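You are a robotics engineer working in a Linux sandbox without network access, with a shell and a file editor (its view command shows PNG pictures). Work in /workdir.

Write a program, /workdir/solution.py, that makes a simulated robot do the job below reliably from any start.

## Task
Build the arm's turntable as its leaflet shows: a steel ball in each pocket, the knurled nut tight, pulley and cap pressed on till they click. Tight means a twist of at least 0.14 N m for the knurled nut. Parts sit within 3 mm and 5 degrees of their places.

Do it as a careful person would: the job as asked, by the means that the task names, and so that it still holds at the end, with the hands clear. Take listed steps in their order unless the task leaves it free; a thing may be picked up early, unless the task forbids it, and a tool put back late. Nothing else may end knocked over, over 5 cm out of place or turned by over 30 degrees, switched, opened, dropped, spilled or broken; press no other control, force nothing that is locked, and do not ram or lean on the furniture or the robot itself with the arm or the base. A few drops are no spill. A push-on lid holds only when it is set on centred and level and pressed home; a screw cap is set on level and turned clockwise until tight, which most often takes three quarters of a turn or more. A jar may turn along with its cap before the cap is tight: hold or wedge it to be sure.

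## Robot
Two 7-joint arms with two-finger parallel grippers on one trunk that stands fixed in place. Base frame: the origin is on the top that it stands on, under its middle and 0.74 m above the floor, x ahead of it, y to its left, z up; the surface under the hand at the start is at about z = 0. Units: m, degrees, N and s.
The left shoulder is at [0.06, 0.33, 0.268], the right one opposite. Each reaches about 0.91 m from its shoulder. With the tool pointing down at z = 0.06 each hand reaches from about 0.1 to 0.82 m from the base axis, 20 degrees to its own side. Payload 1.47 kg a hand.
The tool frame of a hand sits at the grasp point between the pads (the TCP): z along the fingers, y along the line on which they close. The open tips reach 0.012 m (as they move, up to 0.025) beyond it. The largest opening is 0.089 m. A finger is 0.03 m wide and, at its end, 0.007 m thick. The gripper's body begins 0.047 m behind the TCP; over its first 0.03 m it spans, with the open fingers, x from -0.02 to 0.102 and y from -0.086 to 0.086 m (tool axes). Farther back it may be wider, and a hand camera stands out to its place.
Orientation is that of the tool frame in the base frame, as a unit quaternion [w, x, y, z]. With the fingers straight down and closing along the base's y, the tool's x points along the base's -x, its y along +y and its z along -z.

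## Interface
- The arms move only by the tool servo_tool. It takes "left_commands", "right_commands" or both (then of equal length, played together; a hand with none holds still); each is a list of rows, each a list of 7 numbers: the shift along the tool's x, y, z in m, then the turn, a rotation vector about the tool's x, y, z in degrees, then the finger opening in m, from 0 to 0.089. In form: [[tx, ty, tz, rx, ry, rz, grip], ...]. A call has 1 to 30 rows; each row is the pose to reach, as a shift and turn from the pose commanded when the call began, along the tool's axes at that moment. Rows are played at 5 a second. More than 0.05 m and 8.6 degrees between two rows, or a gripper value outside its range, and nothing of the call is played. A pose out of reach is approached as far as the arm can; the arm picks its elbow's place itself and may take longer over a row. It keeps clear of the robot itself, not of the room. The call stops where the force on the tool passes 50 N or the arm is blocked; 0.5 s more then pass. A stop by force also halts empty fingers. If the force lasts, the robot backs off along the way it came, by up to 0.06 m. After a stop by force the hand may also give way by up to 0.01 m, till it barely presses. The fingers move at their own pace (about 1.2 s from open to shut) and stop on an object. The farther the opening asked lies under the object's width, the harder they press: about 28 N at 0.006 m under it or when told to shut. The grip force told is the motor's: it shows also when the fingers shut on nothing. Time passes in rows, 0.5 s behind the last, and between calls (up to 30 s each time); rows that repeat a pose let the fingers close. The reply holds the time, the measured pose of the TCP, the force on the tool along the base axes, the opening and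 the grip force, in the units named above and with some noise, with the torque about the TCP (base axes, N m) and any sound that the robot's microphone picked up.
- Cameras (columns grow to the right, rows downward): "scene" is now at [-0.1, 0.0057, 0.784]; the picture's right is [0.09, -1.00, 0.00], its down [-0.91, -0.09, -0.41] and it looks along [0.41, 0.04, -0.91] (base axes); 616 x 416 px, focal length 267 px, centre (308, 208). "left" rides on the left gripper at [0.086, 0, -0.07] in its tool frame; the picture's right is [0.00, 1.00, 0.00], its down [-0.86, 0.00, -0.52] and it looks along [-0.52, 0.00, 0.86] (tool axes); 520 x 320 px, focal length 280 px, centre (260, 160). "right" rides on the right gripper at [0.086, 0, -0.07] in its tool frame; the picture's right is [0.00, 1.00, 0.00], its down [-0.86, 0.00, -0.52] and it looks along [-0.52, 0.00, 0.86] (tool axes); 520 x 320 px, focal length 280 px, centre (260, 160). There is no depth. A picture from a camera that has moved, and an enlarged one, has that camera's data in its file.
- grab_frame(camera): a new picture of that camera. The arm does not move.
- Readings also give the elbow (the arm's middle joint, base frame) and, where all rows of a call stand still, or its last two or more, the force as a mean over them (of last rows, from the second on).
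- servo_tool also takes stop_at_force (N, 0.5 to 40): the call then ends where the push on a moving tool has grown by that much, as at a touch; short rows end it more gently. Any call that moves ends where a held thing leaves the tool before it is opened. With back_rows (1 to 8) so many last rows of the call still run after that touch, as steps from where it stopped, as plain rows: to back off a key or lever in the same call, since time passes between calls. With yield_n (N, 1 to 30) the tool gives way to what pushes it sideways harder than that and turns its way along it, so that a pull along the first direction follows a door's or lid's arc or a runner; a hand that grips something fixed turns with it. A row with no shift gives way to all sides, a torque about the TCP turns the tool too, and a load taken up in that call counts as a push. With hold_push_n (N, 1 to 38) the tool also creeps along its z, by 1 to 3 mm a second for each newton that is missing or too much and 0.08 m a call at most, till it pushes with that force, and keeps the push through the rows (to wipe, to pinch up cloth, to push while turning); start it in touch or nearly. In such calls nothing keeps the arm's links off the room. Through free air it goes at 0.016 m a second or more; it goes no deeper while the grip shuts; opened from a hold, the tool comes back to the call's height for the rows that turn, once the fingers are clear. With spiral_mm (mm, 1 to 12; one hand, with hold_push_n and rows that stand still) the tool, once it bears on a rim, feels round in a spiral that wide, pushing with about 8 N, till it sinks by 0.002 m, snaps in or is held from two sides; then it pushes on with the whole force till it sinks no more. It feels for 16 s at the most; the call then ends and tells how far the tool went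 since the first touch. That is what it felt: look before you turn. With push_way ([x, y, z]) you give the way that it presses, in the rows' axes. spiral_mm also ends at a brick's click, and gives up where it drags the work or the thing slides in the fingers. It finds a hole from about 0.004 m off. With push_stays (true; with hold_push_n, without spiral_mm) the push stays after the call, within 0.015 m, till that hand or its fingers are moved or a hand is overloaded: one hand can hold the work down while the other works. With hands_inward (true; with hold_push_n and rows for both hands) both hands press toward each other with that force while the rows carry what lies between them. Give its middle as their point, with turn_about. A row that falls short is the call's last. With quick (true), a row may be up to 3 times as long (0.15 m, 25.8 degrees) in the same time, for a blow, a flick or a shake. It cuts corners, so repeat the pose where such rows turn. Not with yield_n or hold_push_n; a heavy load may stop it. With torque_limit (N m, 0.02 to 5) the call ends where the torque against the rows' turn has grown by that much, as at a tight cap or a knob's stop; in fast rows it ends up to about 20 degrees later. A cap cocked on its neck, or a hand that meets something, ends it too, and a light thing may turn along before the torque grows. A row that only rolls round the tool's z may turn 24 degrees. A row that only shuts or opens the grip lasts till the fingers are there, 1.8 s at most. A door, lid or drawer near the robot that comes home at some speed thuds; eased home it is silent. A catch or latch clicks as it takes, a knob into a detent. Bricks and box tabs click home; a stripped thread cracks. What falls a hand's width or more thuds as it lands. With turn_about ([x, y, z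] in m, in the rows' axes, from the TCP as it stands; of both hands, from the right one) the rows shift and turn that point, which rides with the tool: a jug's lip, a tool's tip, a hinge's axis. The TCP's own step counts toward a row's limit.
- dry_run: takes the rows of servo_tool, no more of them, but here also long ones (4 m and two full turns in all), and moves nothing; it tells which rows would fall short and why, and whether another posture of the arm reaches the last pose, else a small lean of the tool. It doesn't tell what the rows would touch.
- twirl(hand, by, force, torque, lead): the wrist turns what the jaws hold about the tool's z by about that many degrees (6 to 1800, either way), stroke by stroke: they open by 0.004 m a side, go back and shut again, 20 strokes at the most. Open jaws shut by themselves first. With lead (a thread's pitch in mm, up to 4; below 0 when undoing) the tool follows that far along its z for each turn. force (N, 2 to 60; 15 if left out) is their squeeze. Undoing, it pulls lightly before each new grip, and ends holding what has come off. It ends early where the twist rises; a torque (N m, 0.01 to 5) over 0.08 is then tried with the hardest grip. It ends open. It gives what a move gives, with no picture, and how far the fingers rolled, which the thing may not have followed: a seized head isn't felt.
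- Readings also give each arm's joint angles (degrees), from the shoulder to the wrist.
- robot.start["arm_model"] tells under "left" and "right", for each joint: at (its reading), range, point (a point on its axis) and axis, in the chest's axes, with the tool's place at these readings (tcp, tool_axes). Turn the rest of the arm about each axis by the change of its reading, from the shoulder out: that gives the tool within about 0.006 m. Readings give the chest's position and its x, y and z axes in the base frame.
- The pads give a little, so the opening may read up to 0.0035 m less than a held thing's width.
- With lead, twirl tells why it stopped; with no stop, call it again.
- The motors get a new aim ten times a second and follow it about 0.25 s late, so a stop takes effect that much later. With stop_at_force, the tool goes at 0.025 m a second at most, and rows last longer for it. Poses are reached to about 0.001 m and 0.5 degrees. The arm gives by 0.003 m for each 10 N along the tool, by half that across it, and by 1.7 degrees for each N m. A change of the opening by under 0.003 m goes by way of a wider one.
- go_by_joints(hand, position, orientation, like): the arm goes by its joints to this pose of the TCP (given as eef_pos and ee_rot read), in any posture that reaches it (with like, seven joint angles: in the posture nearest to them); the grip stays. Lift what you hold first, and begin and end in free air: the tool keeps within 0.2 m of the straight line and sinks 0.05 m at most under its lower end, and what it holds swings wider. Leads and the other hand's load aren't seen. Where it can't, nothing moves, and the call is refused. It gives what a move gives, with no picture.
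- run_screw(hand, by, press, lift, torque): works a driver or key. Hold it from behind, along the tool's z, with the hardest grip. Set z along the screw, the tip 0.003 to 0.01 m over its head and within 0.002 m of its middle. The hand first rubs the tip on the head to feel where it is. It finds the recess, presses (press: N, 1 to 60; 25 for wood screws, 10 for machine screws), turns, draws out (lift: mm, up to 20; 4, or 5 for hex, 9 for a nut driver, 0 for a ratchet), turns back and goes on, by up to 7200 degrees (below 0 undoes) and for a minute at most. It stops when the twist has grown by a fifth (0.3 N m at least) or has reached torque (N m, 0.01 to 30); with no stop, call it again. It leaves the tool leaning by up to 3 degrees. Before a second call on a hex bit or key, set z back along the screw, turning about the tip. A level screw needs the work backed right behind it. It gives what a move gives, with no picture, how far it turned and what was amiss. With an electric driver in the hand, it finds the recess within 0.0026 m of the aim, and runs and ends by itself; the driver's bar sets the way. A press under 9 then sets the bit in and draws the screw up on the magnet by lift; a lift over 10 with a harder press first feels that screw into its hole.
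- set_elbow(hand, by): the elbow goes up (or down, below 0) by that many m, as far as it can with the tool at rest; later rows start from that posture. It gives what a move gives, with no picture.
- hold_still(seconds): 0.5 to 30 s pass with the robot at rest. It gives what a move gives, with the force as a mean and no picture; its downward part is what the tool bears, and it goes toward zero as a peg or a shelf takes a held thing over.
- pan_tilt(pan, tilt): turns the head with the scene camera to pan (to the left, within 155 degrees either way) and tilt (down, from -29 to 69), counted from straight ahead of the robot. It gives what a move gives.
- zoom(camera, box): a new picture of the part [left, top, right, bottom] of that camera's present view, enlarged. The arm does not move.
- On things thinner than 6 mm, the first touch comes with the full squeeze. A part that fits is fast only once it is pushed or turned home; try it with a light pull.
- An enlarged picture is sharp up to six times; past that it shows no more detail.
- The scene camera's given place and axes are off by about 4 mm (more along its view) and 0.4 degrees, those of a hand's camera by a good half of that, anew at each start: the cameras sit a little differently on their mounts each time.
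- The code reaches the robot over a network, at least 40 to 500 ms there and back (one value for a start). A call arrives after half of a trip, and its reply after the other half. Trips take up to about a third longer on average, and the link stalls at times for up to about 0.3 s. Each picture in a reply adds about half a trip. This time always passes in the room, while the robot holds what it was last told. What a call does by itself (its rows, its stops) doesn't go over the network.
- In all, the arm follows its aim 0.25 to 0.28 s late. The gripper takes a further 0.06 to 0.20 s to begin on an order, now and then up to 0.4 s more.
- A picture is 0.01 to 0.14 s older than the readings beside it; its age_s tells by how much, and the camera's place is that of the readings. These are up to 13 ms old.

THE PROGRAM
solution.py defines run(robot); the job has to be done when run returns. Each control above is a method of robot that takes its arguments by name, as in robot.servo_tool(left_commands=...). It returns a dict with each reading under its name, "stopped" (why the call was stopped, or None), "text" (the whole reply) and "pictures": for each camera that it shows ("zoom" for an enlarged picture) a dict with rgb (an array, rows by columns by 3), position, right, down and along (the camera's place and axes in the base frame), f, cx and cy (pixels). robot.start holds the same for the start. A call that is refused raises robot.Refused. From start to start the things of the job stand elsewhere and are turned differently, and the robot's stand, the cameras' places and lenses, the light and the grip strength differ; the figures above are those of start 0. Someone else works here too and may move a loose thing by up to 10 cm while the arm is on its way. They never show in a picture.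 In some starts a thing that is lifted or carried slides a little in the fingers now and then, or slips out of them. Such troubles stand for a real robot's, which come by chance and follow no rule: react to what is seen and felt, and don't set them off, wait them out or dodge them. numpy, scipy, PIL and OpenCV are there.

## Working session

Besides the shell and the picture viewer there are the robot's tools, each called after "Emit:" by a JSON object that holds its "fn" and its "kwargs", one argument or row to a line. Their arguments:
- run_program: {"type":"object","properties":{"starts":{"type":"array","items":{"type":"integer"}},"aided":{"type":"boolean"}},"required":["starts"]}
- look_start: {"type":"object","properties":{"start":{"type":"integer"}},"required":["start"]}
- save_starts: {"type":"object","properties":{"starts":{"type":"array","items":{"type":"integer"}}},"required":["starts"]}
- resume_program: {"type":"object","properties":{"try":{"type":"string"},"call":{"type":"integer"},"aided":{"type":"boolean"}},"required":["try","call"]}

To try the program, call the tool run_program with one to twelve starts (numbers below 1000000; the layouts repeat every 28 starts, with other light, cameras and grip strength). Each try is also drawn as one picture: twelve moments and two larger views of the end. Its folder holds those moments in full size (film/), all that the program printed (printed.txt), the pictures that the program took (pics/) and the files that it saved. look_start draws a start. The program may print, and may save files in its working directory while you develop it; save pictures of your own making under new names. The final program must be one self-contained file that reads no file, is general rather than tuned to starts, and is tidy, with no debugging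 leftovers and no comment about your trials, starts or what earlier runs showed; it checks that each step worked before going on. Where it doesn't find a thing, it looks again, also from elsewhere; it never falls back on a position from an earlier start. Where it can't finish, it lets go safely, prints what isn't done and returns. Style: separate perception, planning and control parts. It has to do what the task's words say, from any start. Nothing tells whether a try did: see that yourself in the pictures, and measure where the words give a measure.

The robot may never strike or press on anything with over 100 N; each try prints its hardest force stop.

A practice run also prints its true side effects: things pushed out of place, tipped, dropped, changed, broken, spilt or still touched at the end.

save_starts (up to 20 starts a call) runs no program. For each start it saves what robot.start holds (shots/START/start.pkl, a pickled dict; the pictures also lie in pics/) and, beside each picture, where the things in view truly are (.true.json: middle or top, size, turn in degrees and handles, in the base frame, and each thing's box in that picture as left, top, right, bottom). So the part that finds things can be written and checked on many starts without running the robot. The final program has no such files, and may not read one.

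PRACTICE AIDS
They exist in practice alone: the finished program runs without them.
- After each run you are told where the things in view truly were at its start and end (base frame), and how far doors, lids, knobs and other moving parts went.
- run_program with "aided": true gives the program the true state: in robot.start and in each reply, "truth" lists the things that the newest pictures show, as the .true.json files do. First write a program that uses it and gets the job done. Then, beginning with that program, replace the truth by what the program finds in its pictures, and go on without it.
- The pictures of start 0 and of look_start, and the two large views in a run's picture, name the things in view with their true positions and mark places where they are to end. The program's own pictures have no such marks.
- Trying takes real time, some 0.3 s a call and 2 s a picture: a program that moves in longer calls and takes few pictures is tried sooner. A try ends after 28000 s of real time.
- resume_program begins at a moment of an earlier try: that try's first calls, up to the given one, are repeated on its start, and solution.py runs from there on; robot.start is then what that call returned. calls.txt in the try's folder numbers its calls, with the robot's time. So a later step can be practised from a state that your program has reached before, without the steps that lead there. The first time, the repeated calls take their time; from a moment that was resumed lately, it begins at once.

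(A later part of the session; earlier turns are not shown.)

```bash
cd /workdir && cat src/60_job.py
```

```text
# ---------------------------------------------------------------- the job

PARKING = np.array([(0.30, 0.50, 0.35), (0.08, 0.70, 0.35)])   # for the left hand; mirrored for the right
CALIBRATION_VIEWS = ((60, 0, 0.21), (120, 15, 0.33), (180, -15, 0.22), (240, 0, 0.33), (300, 15, 0.21))
SQUEEZE = 0.007
BALL_RELEASE = 0.0085
NUT_TORQUE = 0.2
CLICKING = (PULLEY, CAP)


class Scout:
    """Moves the cameras about to find the turntable and the parts."""

    def __init__(self, robot):
        self.arms = [Arm(robot, side) for side in ('left', 'right')]
        self.head = Head(robot, self.arms)
        self.bench = Bench(self.head.aim())

    def park(self, arm):
        if arm.parked:
            return
        usual, further = PARKING * [1, np.sign(arm.kinematics.shoulder[1]), 1]
        place = usual if apart(usual, self.bench.turntable) > 0.33 else further
        arm.travel(arm.kinematics.resting(place, arm.joints), self.bench.obstacles())
        arm.parked = True

    def make_way_for(self, arm):
        for other in self.arms:
            if other is not arm:
                self.park(other)

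    def view_from_above(self, target, distance, arms=None, **wishes):
        """Bring a hand's camera to face a target; tells which hand."""
        obstacles = self.bench.obstacles()
        offers = [(arm, arm.best(viewing_choices(target, distance, **wishes), arm.points(), obstacles))
                  for arm in arms or self.arms]
        offers = [(arm, choice) for arm, choice in offers if choice and choice.crowding < 0.7]
        if not offers:
            raise Mishap('no hand can look there')
        arm, choice = min(offers, key=lambda offer: offer[1].cost + offer[0].reluctance())
        self.make_way_for(arm)
        arm.travel(choice.posture, obstacles)
        return arm

    def get_bearings(self):
        """Find the base and the backdrop, true up the cameras on the base, and take stock of the parts."""
        bench = self.bench
        self.make_way_for(None)
        bench.front = backdrop_front(self.head.look(bench.turntable, 0.6), BACKDROP_ROWS)
        seen = detect(self.head.look(bench.turntable, 0.28), bench.turntable, 0.3, [BASE])
        if seen:
            bench.turntable = seen[0].foot
        else:
            self.sweep_for_turntable()
        bench.mounted.append(BASE)
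        for arm in sorted(self.arms, key=lambda arm: apart(arm.kinematics.shoulder, bench.turntable)):
            self.calibrate(arm)
        if seen and apart(seen[0].foot, bench.turntable) < 0.02:
            self.head.frame_error = seen[0].foot - bench.turntable
        self.survey()

    def sweep_for_turntable(self):
        bench, part = self.bench, self.bench.landmark()
        for place in sorted(bench.cells(0.18), key=lambda place: apart(place, bench.turntable)):
            with suppress(Mishap):
                arm = self.view_from_above(place, 0.4, [arm for arm in self.arms if arm.holding])
                seen = detect(arm.look().without(arm.held_solids()), place + part.seat * UP, 0.2, [part])
                if seen:
                    bench.turntable = at_height(seen[0].foot, 0)
                    return
        raise Stuck('the turntable is nowhere to be seen')

    def sight_turntable(self, arm):
        """A view of the turntable and the foot that it shows; Mishap, with its new place noted, if it has moved."""
        bench, part = self.bench, self.bench.landmark()
        view, guess = arm.look(bench.seat(part), 0.08).without(arm.held_solids()), Pose(bench.seat(part))
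        pose, support = fit(view, part, guess, 0.005) if arm.calibrated else fit_at_any_distance(view, part, guess)
        if support > part.crisp:
            return view, pose.position - part.seat * UP
        seen = detect(arm.look().without(arm.held_solids()), bench.seat(part), 0.14, [part])
        if seen:
            bench.turntable = at_height(seen[0].foot, 0)
        else:
            self.sweep_for_turntable()
        raise Mishap('the turntable was not where it had been')

    def calibrate(self, arm):
        """Measure how the camera sits on the hand, and the base's place, from views all round the base."""
        bench = self.bench
        for offset in (0, 20, -20):
            sightings = []
            for turn, pitch, distance in CALIBRATION_VIEWS:
                yaw = arm.kinematics.bearing(bench.turntable) + turn + offset
                with suppress(Mishap):
                    self.view_from_above(bench.turntable, distance, [arm], wished_yaw=yaw, wished_pitch=pitch)
                    sightings.append(self.sight_turntable(arm))
            if len(sightings) < 4:
                continue
            error, foot, misfit = calibrate(*zip(*sightings))
            if misfit < 0.6:
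                if not any(other.calibrated for other in self.arms) or apart(foot, bench.turntable) > 0.004:
                    bench.turntable = at_height(foot, 0)
                arm.camera_error, arm.frame_error, arm.calibrated = error, foot - bench.turntable, True
                return

    def survey(self):
        """Look over the work area with the scene camera, piece by piece."""
        self.make_way_for(None)
        for x, y in product((0.17, 0.47), (-0.3, 0.0, 0.3)):
            centre = np.array([x, self.bench.turntable[1] + y, 0.0])
            self.bench.note(self.head.look(centre, 0.19), centre, 0.16, close=False)

    def look_round(self, place, yaw=None):
        """Look at the table round a place with a hand's camera."""
        place = at_height(place, 0)
        try:
            arm = self.view_from_above(place, 0.33, wished_yaw=yaw, wished_pitch=-15)
        except Mishap:
            self.bench.looks.append(2 * (apart(self.bench.cells(), place) < 0.1))
        else:
            self.bench.note(arm.look(place, 0.16), place, 0.15, close=True)

    def circle_round(self, place, pitch):
        """Face a place from three sides with one hand's camera, pausing at each."""
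        arm = min(self.arms, key=lambda arm: apart(arm.kinematics.shoulder, place) + 0.2 * arm.reluctance())
        for turn in (180, 60, 300):
            with suppress(Mishap):
                self.view_from_above(place, 0.24, [arm], wished_yaw=arm.kinematics.bearing(place) + turn, wished_pitch=pitch)
                yield arm

    def follow_turntable(self, arm):
        """Look at the turntable and take in how far it has crept."""
        view, foot = self.sight_turntable(arm)
        exact = self.bench.landmark() is BASE or apart(foot, self.bench.turntable) > 0.0012
        self.bench.turntable = at_height(foot if exact else (foot + self.bench.turntable) / 2, 0)
        return view

    def look_for_stray(self, part, place):
        """Look for a part that may have fallen on to the turntable or on to other things."""
        bench, middle, views = self.bench, at_height(place, 0.03), []
        tried = [yaw for thing in bench.things if thing.stray for yaw in thing.tried_yaws]
        bench.things = [thing for thing in bench.things if not thing.stray]
        at_turntable = apart(place, bench.turntable) < 0.01
        for arm in self.circle_round(middle, 0):
            if at_turntable and part is BALL:
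                self.count_balls(self.follow_turntable(arm))
            views.append(arm.look(middle, 0.1 + part.radius))
        if len(views) < 2:
            return
        height = height_on_spindle(views, part, bench.turntable) if at_turntable and part is not BALL else None
        if height is not None:
            found = [Thing(part, at_height(bench.turntable, height), stray=True)]
        else:
            found = [thing for thing in map(bench.settle, detect_at_any_height(views, middle, part)) if thing]
        bench.things += [replace(thing, tried_yaws=tried) for thing in found[:1]]

    def count_balls(self, view):
        """Take in which pockets hold a ball; tells which ones the view shows."""
        bench = self.bench
        bench.pockets = pocket_angles(view, bench.turntable, bench.pockets)
        verdicts = [holds_ball(view, bench.pocket(index)) for index in range(POCKETS)]
        shown = np.array([verdict is not None for verdict in verdicts])
        bench.filled = np.where(shown, np.array(verdicts, bool), bench.filled)
        return shown

    def track_down(self, fallen):
        bench, part, before = self.bench, fallen.part, list(self.bench.things)
        self.look_round(fallen.foot)
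        found = any(thing not in before for thing in bench.candidates(part, 0.9))
        if apart(fallen.foot, bench.turntable) < 0.11 + part.radius and (part is BALL or not found):
            self.look_for_stray(part, bench.turntable)
            found = any(thing not in before for thing in bench.candidates(part, 0.9))
        if not found and apart(fallen.foot, bench.turntable) > 0.08:
            self.look_for_stray(part, fallen.foot)

    def search(self, part):
        """Look ever wider for a part, pausing between looks: where it was lost, from the head, then all over."""
        bench = self.bench
        while fallen := bench.next_lead(part, stray=True):
            self.track_down(fallen)
        yield
        for yaw in (None, 90, 270):
            while missed := bench.next_lead(part, stray=False):
                yield self.look_round(missed.foot, yaw)
            yield self.survey()
            for doubtful in bench.candidates(part, 0.0)[:3]:
                yield self.look_round(doubtful.foot, yaw)
            for _ in range(8):
                yield self.look_round(bench.least_seen(), yaw)
            if any(thing.part is part for thing in bench.taken):
                yield self.look_for_stray(part, bench.turntable)

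    def find(self, part):
        """A thing of that kind, with more doubt allowed the longer the search goes on; None if no more is needed."""
        for looks, _ in enumerate(self.search(part)):
            if part is BALL and self.bench.filled.all():
                return None
            if candidates := self.bench.candidates(part, 0.9 - 0.01 * looks):
                return candidates[0]
        raise Stuck(f'no {part.name} is to be seen')


class Builder(Scout):
    """Fetches the parts and fits them."""

    def plan_grasp(self, arm, thing):
        points = hand_points(approach_opening(thing.part))
        return arm.best(grasp_choices(thing), points, self.bench.obstacles(but=thing), backed=HOVER)

    def plan_placing(self, arm, grip, foot):
        points = hand_points(grip.part.width + 0.006)
        return arm.best(placing_choices(grip, foot), points, self.bench.obstacles(turntable=grip.part is BALL))

    def best_arm(self, thing):
        """The arm that can best take a thing, and if possible also fit it."""
        costs = {}
        for arm in self.arms:
            if grasp := self.plan_grasp(arm, thing):
                placing = self.plan_placing(arm, grasp.grip, self.bench.turntable + 0.1 * UP)
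                costs[arm] = grasp.cost + (placing.cost if placing else 8) + arm.reluctance() + 2 * thing.tried_arms.count(arm)
        if not costs:
            self.bench.doubt(thing)
            raise Mishap('it lies out of reach')
        return min(costs, key=costs.get)

    def approach(self, arm, thing):
        """Bring the open fingers close over a thing, looking twice on the way; tells the grasp."""
        bench, part, expected = self.bench, thing.part, min(thing.score, 0.85) - 0.05
        choice = self.plan_grasp(arm, thing)
        try:
            arm.travel(choice.posture, bench.obstacles())
        except Refusal:
            thing.tried_yaws.append(choice.yaw)
            raise
        arm.set_fingers(approach_opening(part))
        if thing.stray:
            arm.move(choice.pose.backed(0.04))
            return choice
        view = arm.look(thing.foot, part.radius + 0.05)
        bench.note(view, thing.foot, 0.065, close=True)
        if thing not in bench.things or thing.score < expected:
            bench.lost.append(thing)
            raise Mishap('it was not where it had been seen')
        tray = on_tray(view, thing)
        pose, support = fit(view, part, Pose(thing.foot), 0.006)
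        thing.foot = pose.position if support > part.crisp else thing.foot
        sightings = [(view.pose.position, thing.foot)]
        for _ in range(3):
            choice = self.plan_grasp(arm, thing)
            if choice is None or choice.crowding > 1.1 + 0.2 * len(thing.tried_arms):
                raise Mishap('the fingers have no room round it')
            if arm.pose.turn_to(choice.pose) > 3:
                arm.travel(choice.posture, bench.obstacles())
            arm.move(choice.pose.backed(0.04))
            view, planned = arm.look(thing.foot, part.radius + 0.012), thing.foot
            pose, support = fit(view, part, Pose(planned), 0.007)
            if support < part.crisp:
                bench.doubt(thing)
                raise Mishap('its outline does not show where it should')
            thing.foot = pose.position
            sightings.append((view.pose.position, pose.position))
            height = height_on_tray(part, triangulate(part, sightings, planned)[2]) if tray else 0.0
            thing.foot = seen_higher(view.pose.position, thing, height)
            if norm(thing.foot - planned) < 0.0025:
                break
        return replace(choice, pose=choice.grip.hand(thing.foot, choice.yaw))

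    def grasp(self, arm, thing):
        """Close the fingers on a thing; tells the yaw of the hand."""
        part = thing.part
        self.make_way_for(arm)
        thing.tried_arms.append(arm)
        choice = self.approach(arm, thing)
        thing.tried_yaws.append(choice.yaw)
        goal = choice.pose.raised(-0.0015 if part is WASHER else 0)
        if not arm.reaches([goal]):
            raise Mishap('the hand cannot come down on it that way')
        arm.feel_to(goal, 3)
        met = norm(arm.pose.position - choice.pose.position) > (0.006 if thing.stray else 0.003)
        if not met:
            arm.set_fingers(part.width - SQUEEZE)
        if met or not arm.grips(part):
            if thing.stray:
                self.bench.doubt(thing)
            raise Mishap('the fingers met something on the way down' if met else 'the fingers did not close on it')
        grip = choice.grip.seen_at(thing.foot, arm.pose)
        arm.holding = replace(grip, middle=grip.middle * [1, 0, 1])
        self.bench.things.remove(thing)
        self.bench.taken.append(thing)
        if part is not BALL:
            arm.holding = self.inspect_grip(arm) or arm.holding
        return choice.yaw

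    def inspect_grip(self, arm):
        """The grip as the hand's camera shows it, or None if the part does not show as it should."""
        part, held = arm.holding.part, arm.holding.held(arm.pose)
        view = arm.look(held.place(part.height / 2 * UP), part.radius + 0.006)
        pose, support = fit(view, part, arm.holding.held(arm.pose), 0.005)
        return arm.holding.seen_at(pose.position, arm.pose) if support > part.crisp else None

    def check_hold(self, arm):
        if not arm.grips(arm.holding.part):
            raise Mishap('it slipped out of the fingers')

    def lift(self, arm):
        """Lift the held part clear of the other parts; tells whether it came freely."""
        foot = arm.holding.held(arm.pose).position
        near = apart(foot, self.bench.turntable) < arm.holding.part.radius + BASE.radius and foot[2] > 0.01
        rise = (self.bench.top() + 0.015 + 0.3 * arm.holding.part.radius if near else 0.035) - foot[2]
        return rise < 0.002 or not arm.feel_to(arm.pose.raised(rise), 12)

    def release(self, arm, rise):
        arm.set_fingers(arm.holding.part.width + 0.007)
        arm.holding = None
        arm.move(arm.pose.raised(rise), step=0.02)

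    def set_down(self, arm):
        """Put the held part on the table, where an upright hand can take it to the turntable."""
        bench, part = self.bench, arm.holding.part
        shoulder = min((other.kinematics.shoulder for other in self.arms), key=lambda point: apart(point, bench.turntable))
        bare, vacated = bench.free_spots(self.head.look(bench.turntable, 0.4), part)
        bare.sort(key=lambda spot: apart(spot, arm.pose.position) + 3 * max(0, abs(apart(spot, shoulder) - 0.4) - 0.15))
        for spot in bare[:40:4] + vacated[::-1]:
            choice = self.plan_placing(arm, arm.holding, spot)
            if choice and choice.crowding < (1.1 if part is WASHER else 0.6):
                arm.carry([choice.pose.raised(0.03 + 0.4 * part.radius)], bench.obstacles())
                arm.feel_to(choice.pose.raised(-0.004), 3)
                self.check_hold(arm)
                bench.things.append(Thing(part, spot))
                self.release(arm, 0.05)
                return
        raise Stuck(f'there is no room to set the {part.name} down')

    def plan_pocket(self, arm):
        """The empty pocket that the held ball is best put in, and the pose for that."""
        offers = [(index, self.plan_placing(arm, arm.holding, self.bench.pocket(index) + BALL_RELEASE * UP))
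                  for index in np.flatnonzero(~self.bench.filled)]
        offers = [(index, choice) for index, choice in offers if choice and choice.crowding < 1]
        if not offers:
            raise Mishap('the hand reaches no empty pocket')
        return min(offers, key=lambda offer: offer[1].cost)

    def fit_ball(self, arm):
        bench = self.bench
        for _ in range(3):
            index, choice = self.plan_pocket(arm)
            arm.carry([choice.pose.raised(0.05)], bench.obstacles())
            self.check_hold(arm)
            self.count_balls(self.follow_turntable(arm))
            goal = choice.grip.hand(bench.pocket(index) + BALL_RELEASE * UP, choice.yaw)
            if not bench.filled[index] and norm(goal.position - choice.pose.position) < 0.008:
                break
        else:
            raise Mishap('no empty pocket was found')
        arm.move(goal.raised(0.02))
        if arm.feel_to(goal, 3) and norm(arm.pose.position - goal.position) > 0.003:
            raise Mishap('the hand met something over the pocket')
        self.check_hold(arm)
        self.release(arm, 0.085)
        bench.filled[index] = True

    def check_balls(self):
        """Look until every pocket has been seen to hold a ball."""
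        seen = np.zeros(POCKETS, bool)
        for arm in self.circle_round(self.bench.seat(CAGE), -15):
            seen |= self.count_balls(self.follow_turntable(arm))
            if seen.all():
                break
        if not self.bench.filled.all():
            raise Mishap('a pocket is still empty')
        self.bench.mounted.append(BALL)

    def bring_over_spindle(self, arm):
        """Hold the part just over the spindle; tells the yaw of the hand."""
        bench, part = self.bench, arm.holding.part
        choice = self.plan_placing(arm, arm.holding, bench.seat(part))
        if choice is None or choice.crowding > 1:
            raise Mishap('this hand cannot fit it')
        if part is NUT and norm(arm.holding.middle[:2]) + abs(arm.holding.pitch) > 0.0025:
            raise Mishap('it has to be gripped afresh, upright and centred')
        clear = (bench.top() + 0.014) * UP
        over = arm.holding.hand(bench.turntable + clear, choice.yaw)
        aside = 0.14 * over.axes[:, 1] * np.sign((arm.pose.position - over.position) @ over.axes[:, 1])
        lookouts = [over.shifted(shift) for shift in (aside, -aside, aside + 0.08 * UP, -aside + 0.08 * UP)]
        arm.carry(lookouts if part in (CAGE, PLATTER) else [over], bench.obstacles())
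        self.check_hold(arm)
        self.follow_turntable(arm)
        arm.move(arm.holding.hand(bench.turntable + clear, choice.yaw), step=0.02)
        grip = self.inspect_grip(arm)
        if grip is None or norm(grip.middle - arm.holding.middle) > 0.0012:
            raise Mishap('it slid in the fingers')
        return choice.yaw

    def clicked(self):
        return any('snap' in arm.sounds for arm in self.arms)

    def lower(self, arm, yaw, height, force):
        """Lower the held part on the spindle towards a height, feeling for the way in if it catches."""
        for _ in range(4):
            hand = arm.holding.hand(self.bench.turntable + (height - 0.002) * UP, yaw)
            if arm.pose.position[2] - hand.position[2] > 0.001 and not self.clicked():
                arm.feel_to(hand, force)
            self.check_hold(arm)
            if arm.holding.held(arm.pose).position[2] < height + 0.003 or self.clicked():
                return
            arm.push_down(force, spiral_mm=2)
        raise Mishap('it does not go down on the spindle')

    def press_home(self, arm):
        for force in (24, 32, 40):
            if not self.clicked():
                arm.feel_to(arm.pose.raised(-0.025), force)
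        if not self.clicked():
            raise Mishap('it did not click')

    def screw_on(self, arm):
        """Turn the nut down the thread until the twist says that it is tight."""
        for _ in range(6):
            report = arm.twirl(by=720, lead=THREAD_PITCH_MM, torque=NUT_TORQUE)
            if 'nothing' in report:
                raise Mishap('the fingers lost it while turning')
            if 'twist' in report:
                return
        raise Mishap('it does not get tight')

    def seat_part(self, arm, yaw):
        """Bring the held part home on the spindle, let go, and see that it sits in its place."""
        bench, part = self.bench, arm.holding.part
        if part is NUT:
            self.lower(arm, yaw, BASE.height - 0.002, 4)
            self.screw_on(arm)
        else:
            self.lower(arm, yaw, part.seat, 8)
        if part in CLICKING:
            self.press_home(arm)
        self.release(arm, max(0.05, 0.125 - part.seat))
        view = arm.look(bench.seat(part) + part.height / 2 * UP, part.radius + 0.012)
        pose, support = fit(view, part, Pose(bench.seat(part)), 0.004)
        if support < part.crisp or apart(pose.position, bench.turntable) > 0.0025:
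            bench.lost.append(Thing(part, bench.turntable, stray=True))
            raise Mishap('it does not sit in its place')
        bench.mounted.append(part)
        if part is CAGE:
            self.count_balls(view)

    def fetch_and_fit(self, part):
        thing = self.find(part)
        if thing is None:
            self.check_balls()
        elif thing.stray:
            self.put_right(thing)
        else:
            arm = self.best_arm(thing)
            self.grasp(arm, thing)
            if not self.lift(arm):
                raise Mishap('it did not come up with the hand')
            if part is BALL:
                self.fit_ball(arm)
            else:
                self.seat_part(arm, self.bring_over_spindle(arm))

    def put_right(self, stray):
        """Deal with a part that has fallen on to the turntable: bring it home if it is on the spindle, else lay it down."""
        bench, part = self.bench, stray.part
        on_spindle = apart(stray.foot, bench.turntable) < 0.0005
        fast = part is not NUT and (part not in CLICKING or self.clicked())
        if on_spindle and fast and stray.foot[2] < part.seat + 0.001 and part is not CAGE:
            bench.things.remove(stray)
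            bench.mounted.append(part)
            return
        arm = self.best_arm(stray)
        yaw = self.grasp(arm, stray)
        if not on_spindle:
            raise Mishap('it has to be laid flat and gripped afresh')
        self.seat_part(arm, yaw)

    def clear_hands(self):
        """After a mishap: hands empty and clear, and whatever they held accounted for."""
        for arm in self.arms:
            if arm.parked:
                continue
            if arm.holding and arm.grips(arm.holding.part) and not self.clicked() and self.lift(arm):
                self.set_down(arm)
                continue
            if arm.holding:
                self.bench.lost.append(Thing(arm.holding.part, arm.pose.position, stray=True))
                arm.holding = None
            arm.set_fingers(arm.opening + 0.007)
            if arm.pose.position[2] < 0.15:
                arm.move(arm.pose.backed(0.05))

    def mount(self, part):
        """Fit all there is of a part, trying again after mishaps."""
        for arm in self.arms:
            arm.sounds = ''
        in_trouble = False
        for _ in range(4 * POCKETS if part is BALL else 14):
            try:
                if in_trouble:
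                    self.clear_hands()
                self.fetch_and_fit(part)
                in_trouble = False
            except Mishap as mishap:
                print(f'{part.name}: {mishap}')
                in_trouble = True
            if part in self.bench.mounted:
                return
        raise Stuck(f'the {part.name} could not be fitted')

    def withdraw(self):
        """Let go safely and take the hands away, as far as that can be done."""
        for step in (self.clear_hands, self.clear_hands, partial(self.make_way_for, None)):
            with suppress(Mishap, Stuck):
                step()


def run(robot):
    builder = Builder(robot)
    try:
        builder.get_bearings()
        for part in ORDER:
            builder.mount(part)
    except (Stuck, Mishap, robot.Refused) as trouble:
        missing = ', '.join(part.name for part in ORDER if part not in builder.bench.mounted)
        print(f'Not done: {missing} ({trouble}).')
    else:
        print('The turntable is built.')
    builder.withdraw()
```

```bash
cd /workdir && ls dev runs && cat dev/build.sh dev/tr.sh dev/drop.py dev/ed.py && cat dev/trace.py 2>/dev/null
```

```text
dev:
a1.py
a2.py
a3.py
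a4.py
a5.py
a6.py
a7.py
build.sh
cal0.npy
data.py
drop.py
e1.py
e2.py
e3.py
e4.py
e5.py
e6.py
ed.py
fit0.py
kin.py
lib.py
log.py
m0.py
m1.py
m2.py
m3.py
m4.py
m5.py
m6.py
m7.py
m8.py
m9.py
mk.sh
refused.sh
show.py
t_back.py
t_cls.py
t_det.py
t_det2.py
t_edges.py
t_edges2.py
t_fit.py
t_fp.py
t_held.py
t_pale.py
t_plan.py
t_rad.py
t_refit.py
t_seat.py
t_tray.py
tr.sh
trace.py
xlib.py

runs:
002_start0
003_start0
004_start0
005_start0
006_start11
007_start11
008_start1
008_start10
008_start11
008_start3
008_start4
008_start6
008_start9
009_start0
010_start0
011_start0
012_start0
013_start0
014_start0
015_start0
016_start0
017_start0
018_start0
019_start0
020_start0
021_start0
022_start1
022_start10
022_start11
022_start3
023_start1
023_start11
023_start2
023_start28
023_start4
023_start5
023_start7
023_start9
#!/bin/sh
cd /workdir; cat src/*.py > solution.py
for f in "$@"; do cat dev/$f.py >> solution.py; done
python3 -m py_compile solution.py && wc -l solution.py
#!/bin/sh
# tr.sh run from to : trace between sim times
awk -v a=$2 -v b=$3 '{t=substr($1,2)+0; if(t>=a&&t<=b) print}' $(ls -d /workdir/runs/$1* | head -1)/trace.txt | grep -v '\] park' | sed 's/stopped in row \([0-9]*\) ([a-z]* hand): the force on the tool changed by as much as w.*/TOUCH row \1/; s/, /,/g; s/\.0\b//g' | cut -c1-${4:-190}


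# ======== dev: inject drops near the turntable to practise recovery
_D=dict(done={},rng=None,bench=None)
_binit=Bench.__init__
def _bi2(s,m): _binit(s,m); _D['bench']=s; _D['rng']=np.random.default_rng(int(abs(m[0]*1e6+m[1]*1e7))+SEED)
Bench.__init__=_bi2
SEED=0
_move=Arm.move
def _mv(s,*poses,step=0.035):
    b,rng=_D['bench'],_D['rng']
    if s.holding and _D['done'].get(s.holding.part.name,0)<(2 if s.holding.part is BALL else 1):
        P=s.holding.part; aims=s.rows(poses,step); d=np.array([apart(s.holding.held(a).position,b.turntable) for a in aims])
        if d[-1]<(0.07 if P is BALL else 0.01) and len(aims)>4 and d[0]>0.08 and (P is not BALL or rng.random()<0.3):
            want=rng.uniform(0,0.075+(0.03 if P is BALL else 0)); k=int(np.argmax(d<=max(want,d[-1]+1e-6)))
            _D['done'][P.name]=_D['done'].get(P.name,0)+1
            s.play(aims[:max(k-3,1)]); rest=(aims+aims[-1:]*6)[max(k-3,1):][:6]
            s.grip_order=min(P.width+0.012,WIDEST); s.play(rest); s.look(b.turntable+0.04*UP,0.3)
            T=[t for t in _S['truth'] if t['name']==_NAMES.get(P.name,P.name)]
            _w('DROP',P.name,round(want*1000),[(_r(np.array(t['centre'])-b.turntable,n=0),t['tilt']) for t in T if P is not BALL or abs(apart(t['centre'],b.turntable)-0.052)>0.003 and apart(t['centre'],b.turntable)<0.2])
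            raise Mishap('DROP')
    _move(s,*poses,step=step)
Arm.move=_mv
def sub(path,a,b,n=1):
    s=open(path).read(); assert s.count(a)>=1,(path,a); assert n!=1 or s.count(a)==1,(path,a,s.count(a)); open(path,'w').write(s.replace(a,b))
def between(path,a,b,new):
    s=open(path).read(); i=s.index(a); j=s.index(b,i) if b else len(s); open(path,'w').write(s[:i]+new+s[j:])
H,G,P,V,N,C,J=['/workdir/src/'+f for f in ('00_head.py','10_geometry.py','20_parts.py','30_perception.py','40_planning.py','50_control.py','60_job.py')]


# ======== dev tracer (not part of the final program)
import pickle as _pk, time as _time, traceback as _tb, builtins as _bi, zlib as _zl
_LOG=open('trace.txt','w',buffering=1); _PICS=[]; _FITS=[]; _S=dict(t=0,n=0,truth=[],calls=0)
_NAMES={'base':'turntable base','bearing':'sealed bearing','spacer':'nylon spacer','washer':'brass washer','pulley':'toothed pulley'}
def _r(a,k=1000,n=1): return np.round(np.asarray(a,float)*k,n).tolist()
def _w(*a): _bi.print(f"[{_S['t']:.0f}s c{_S['calls']}]",*a,file=_LOG)
def print(*a): _w('PRINT',*a); _bi.print(f"[{_S['t']:.0f}]",*a)
def _truth(part,foot):
    T=[t for t in _S['truth'] if t['name']==_NAMES.get(part.name,part.name)]
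    if not T: return ''
    t=min(T,key=lambda t:apart(t['centre'],foot))
    return f"err{_r(foot-at_height(t['centre'],t['foot_top_z'][0]))} z{t['foot_top_z'][0]} tilt{t['tilt']}"
class _Robot:
    def __init__(s,r): s._r=r; s.start=r.start; s.Refused=r.Refused
    def __getattr__(s,name):
        def f(**kw):
            _S['calls']+=1
            try: r=getattr(s._r,name)(**kw)
            except s.Refused as e: _w('REFUSED',name,e,kw if name=='go_by_joints' else '',_S.get('q')); raise
            _S['t']=r.get('t',_S['t'])
            if r.get('pictures') and name in('zoom','grab_frame'):
                p=dict(list(r['pictures'].values())[0]); p['shape']=p['rgb'].shape; p['rgb']=cv2.imencode('.png',np.ascontiguousarray(p['rgb'],np.uint8))[1].tobytes()
                _S['truth']=r.get('truth',[]); _PICS.append(dict(cam=kw['camera'],pic=p,truth=_S['truth'],t=_S['t'])); _w('  pic',len(_PICS)-1,kw)
            elif name=='dry_run':
                if 'fall short' in r['text']: _w('  dry',r['text'][:260].replace('\n',' '))
            else:
                h=kw.get('hand') or ('left' if 'left_commands' in kw else 'right'); rows=kw.get(h+'_commands',[])
                w,x,y,z=r[h+'_ee_rot']; yp=yaw_and_pitch(Rotation.from_quat([x,y,z,w]).as_matrix())
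                _S['q']={k:r[k+'_joint angles'] for k in('left','right')}
                known=('t:','left_','right_','chest','head','left joints allow','right joints allow')
                extra=' '.join(l for l in r['text'].split('\n') if not l.startswith(known))
                _w(' ',name[:5],h[0],len(rows),{k:v for k,v in kw.items() if not k.endswith('commands') and k not in('position','orientation','like','hand','push_way')} or '',_r(r[h+'_eef_pos']),_r(yp,1,0),'F',r[h+'_ft_force'],'o',_r(r[h+'_opening']),r[h+'_gripper_force'],extra[:300])
            return r
        return f
_fit=fit
def fit(view,part,pose,reach):
    p,s=_fit(view,part,pose,reach)
    if _S.get('quiet'): return p,s
    _w('  fit',part.name,'at',_r(p.position),'shift',_r(pose.local(p.position))[:2],'support',round(s,2),_truth(part,p.position))
    _FITS.append(dict(pic=len(_PICS)-1,part=part.name,pose=(p.position,p.axes),guess=pose.position,reach=reach,view=(view.pose.position,view.pose.axes),support=s,wood=_S.get('wood'),clear=np.packbits(view.clear>0.5)))
    return p,s
def _quiet(name,show):
    g=globals()[name]
    def f(*a):
        _S['quiet']=1
        try: r=g(*a)
        finally: _S['quiet']=0
        show(r,*a); return r
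    globals()[name]=f
def _mark(views,**k):
    for p,v in zip(_PICS[-len(views):],views): p.update(view=(v.pose.position,v.pose.axes),wood=_S.get('wood'),clear=np.packbits(v.clear>0.5),**k)
_quiet('fit_at_any_distance',lambda r,v,P,p:(_w('  fit*',_r(r[0].position),round(r[1],2)),_mark([v])))
_quiet('height_on_spindle',lambda r,V,P,c:_w('  on spindle',r,_truth(P,c)))
_quiet('detect_at_any_height',lambda r,V,c,P:_w('  stray',[(_r(t.foot,n=0),round(t.score,2)) for t in r if P is not BALL or t.foot[2]>0.019][:4],_truth(P,r[0].foot if r else c)))
_look=Arm.look
def _lk(s,*a):
    v=_look(s,*a); _mark([v]); _PICS[-1]['wood']=s.wood; return v
Arm.look=_lk
_cm=colour_maps
def colour_maps(rgb,wood): _S['wood']=wood; return _cm(rgb,wood)
_detect=detect
def detect(view,centre,half,parts,**k):
    F=_detect(view,centre,half,parts,**k); _w('  detect',[(t.part.name.split()[-1],*_r(t.foot[:2],n=0),round(t.score,2)) for t in F])
    _PICS[-1].update(view=(view.pose.position,view.pose.axes),wood=_S.get('wood'),centre=centre,half=half,clear=np.packbits(view.clear>0.5)); return F
_cal=calibrate
def calibrate(v,f):
    e,foot,m=_cal(v,f); _w('  calibrate',_r(e.position),_r(np.degrees(to_rotvec(e.axes)),1,2),_r(foot),round(m,2),_truth(BASE,foot)); return e,foot,m
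_tri=triangulate
def triangulate(p,s,g):
    f=_tri(p,s,g); _w('  triangulate',_r(f),_truth(p,f)); return f
def _wrap(cls,name,after=None):
    g=getattr(cls,name)
    def f(s,*a,**k):
        if not after: _w(name,*[getattr(x,'side',None) or getattr(getattr(x,'part',x),'name','') for x in a])
        r=g(s,*a,**k)
        if after: _w('  '+name,after(s,r,*a))
        return r
    setattr(cls,name,f)
for _n in 'calibrate survey look_round look_for_stray grasp set_down fit_ball bring_over_spindle clear_hands put_right seat_part check_balls'.split():
    if hasattr(Builder,_n): _wrap(Builder,_n)
_wrap(Builder,'plan_grasp',lambda s,c,arm,t:(arm.side,_r(t.foot),c and (int(c.yaw),c.grip.pitch,_r(c.grip.middle),round(float(c.cost),2),round(float(c.crowding),2))))
_wrap(Builder,'inspect_grip',lambda s,g,arm:(g and _r(g.middle),'was',_r(arm.holding.middle)))
_wrap(Builder,'count_balls',lambda s,g,v:(round(float(np.degrees(s.bench.pockets[0])),1),''.join(('?' if not k else 'o' if f else '.') for f,k in zip(s.bench.filled,g))))
_run=run
def run(robot):
    t0=_time.time()
    try: _run(_Robot(robot))
    except Exception: _w(_tb.format_exc()); _bi.print(_tb.format_exc()[-700:])
    finally: import resource; _w('real',_time.time()-t0,'cpu',_time.process_time(),'MB',resource.getrusage(0).ru_maxrss/1e3); _pk.dump(dict(pics=_PICS,fits=_FITS),open('log.pkl','wb'))
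```

```bash
cd /workdir && dev/build.sh trace && tail -qn1 runs/02[12]*/trace.txt; du -sh runs; df -h /workdir | tail -1
```

```text
1825 solution.py
[1214s c541] real 2209.0131611824036
[538s c292] real 848.8048119544983
[760s c407] real 1353.1962299346924
[272s c149] real 439.49871921539307
[1150s c511] real 2105.6821863651276
792M	runs
/dev/vda        252G  2.2G   79G   3% /
```

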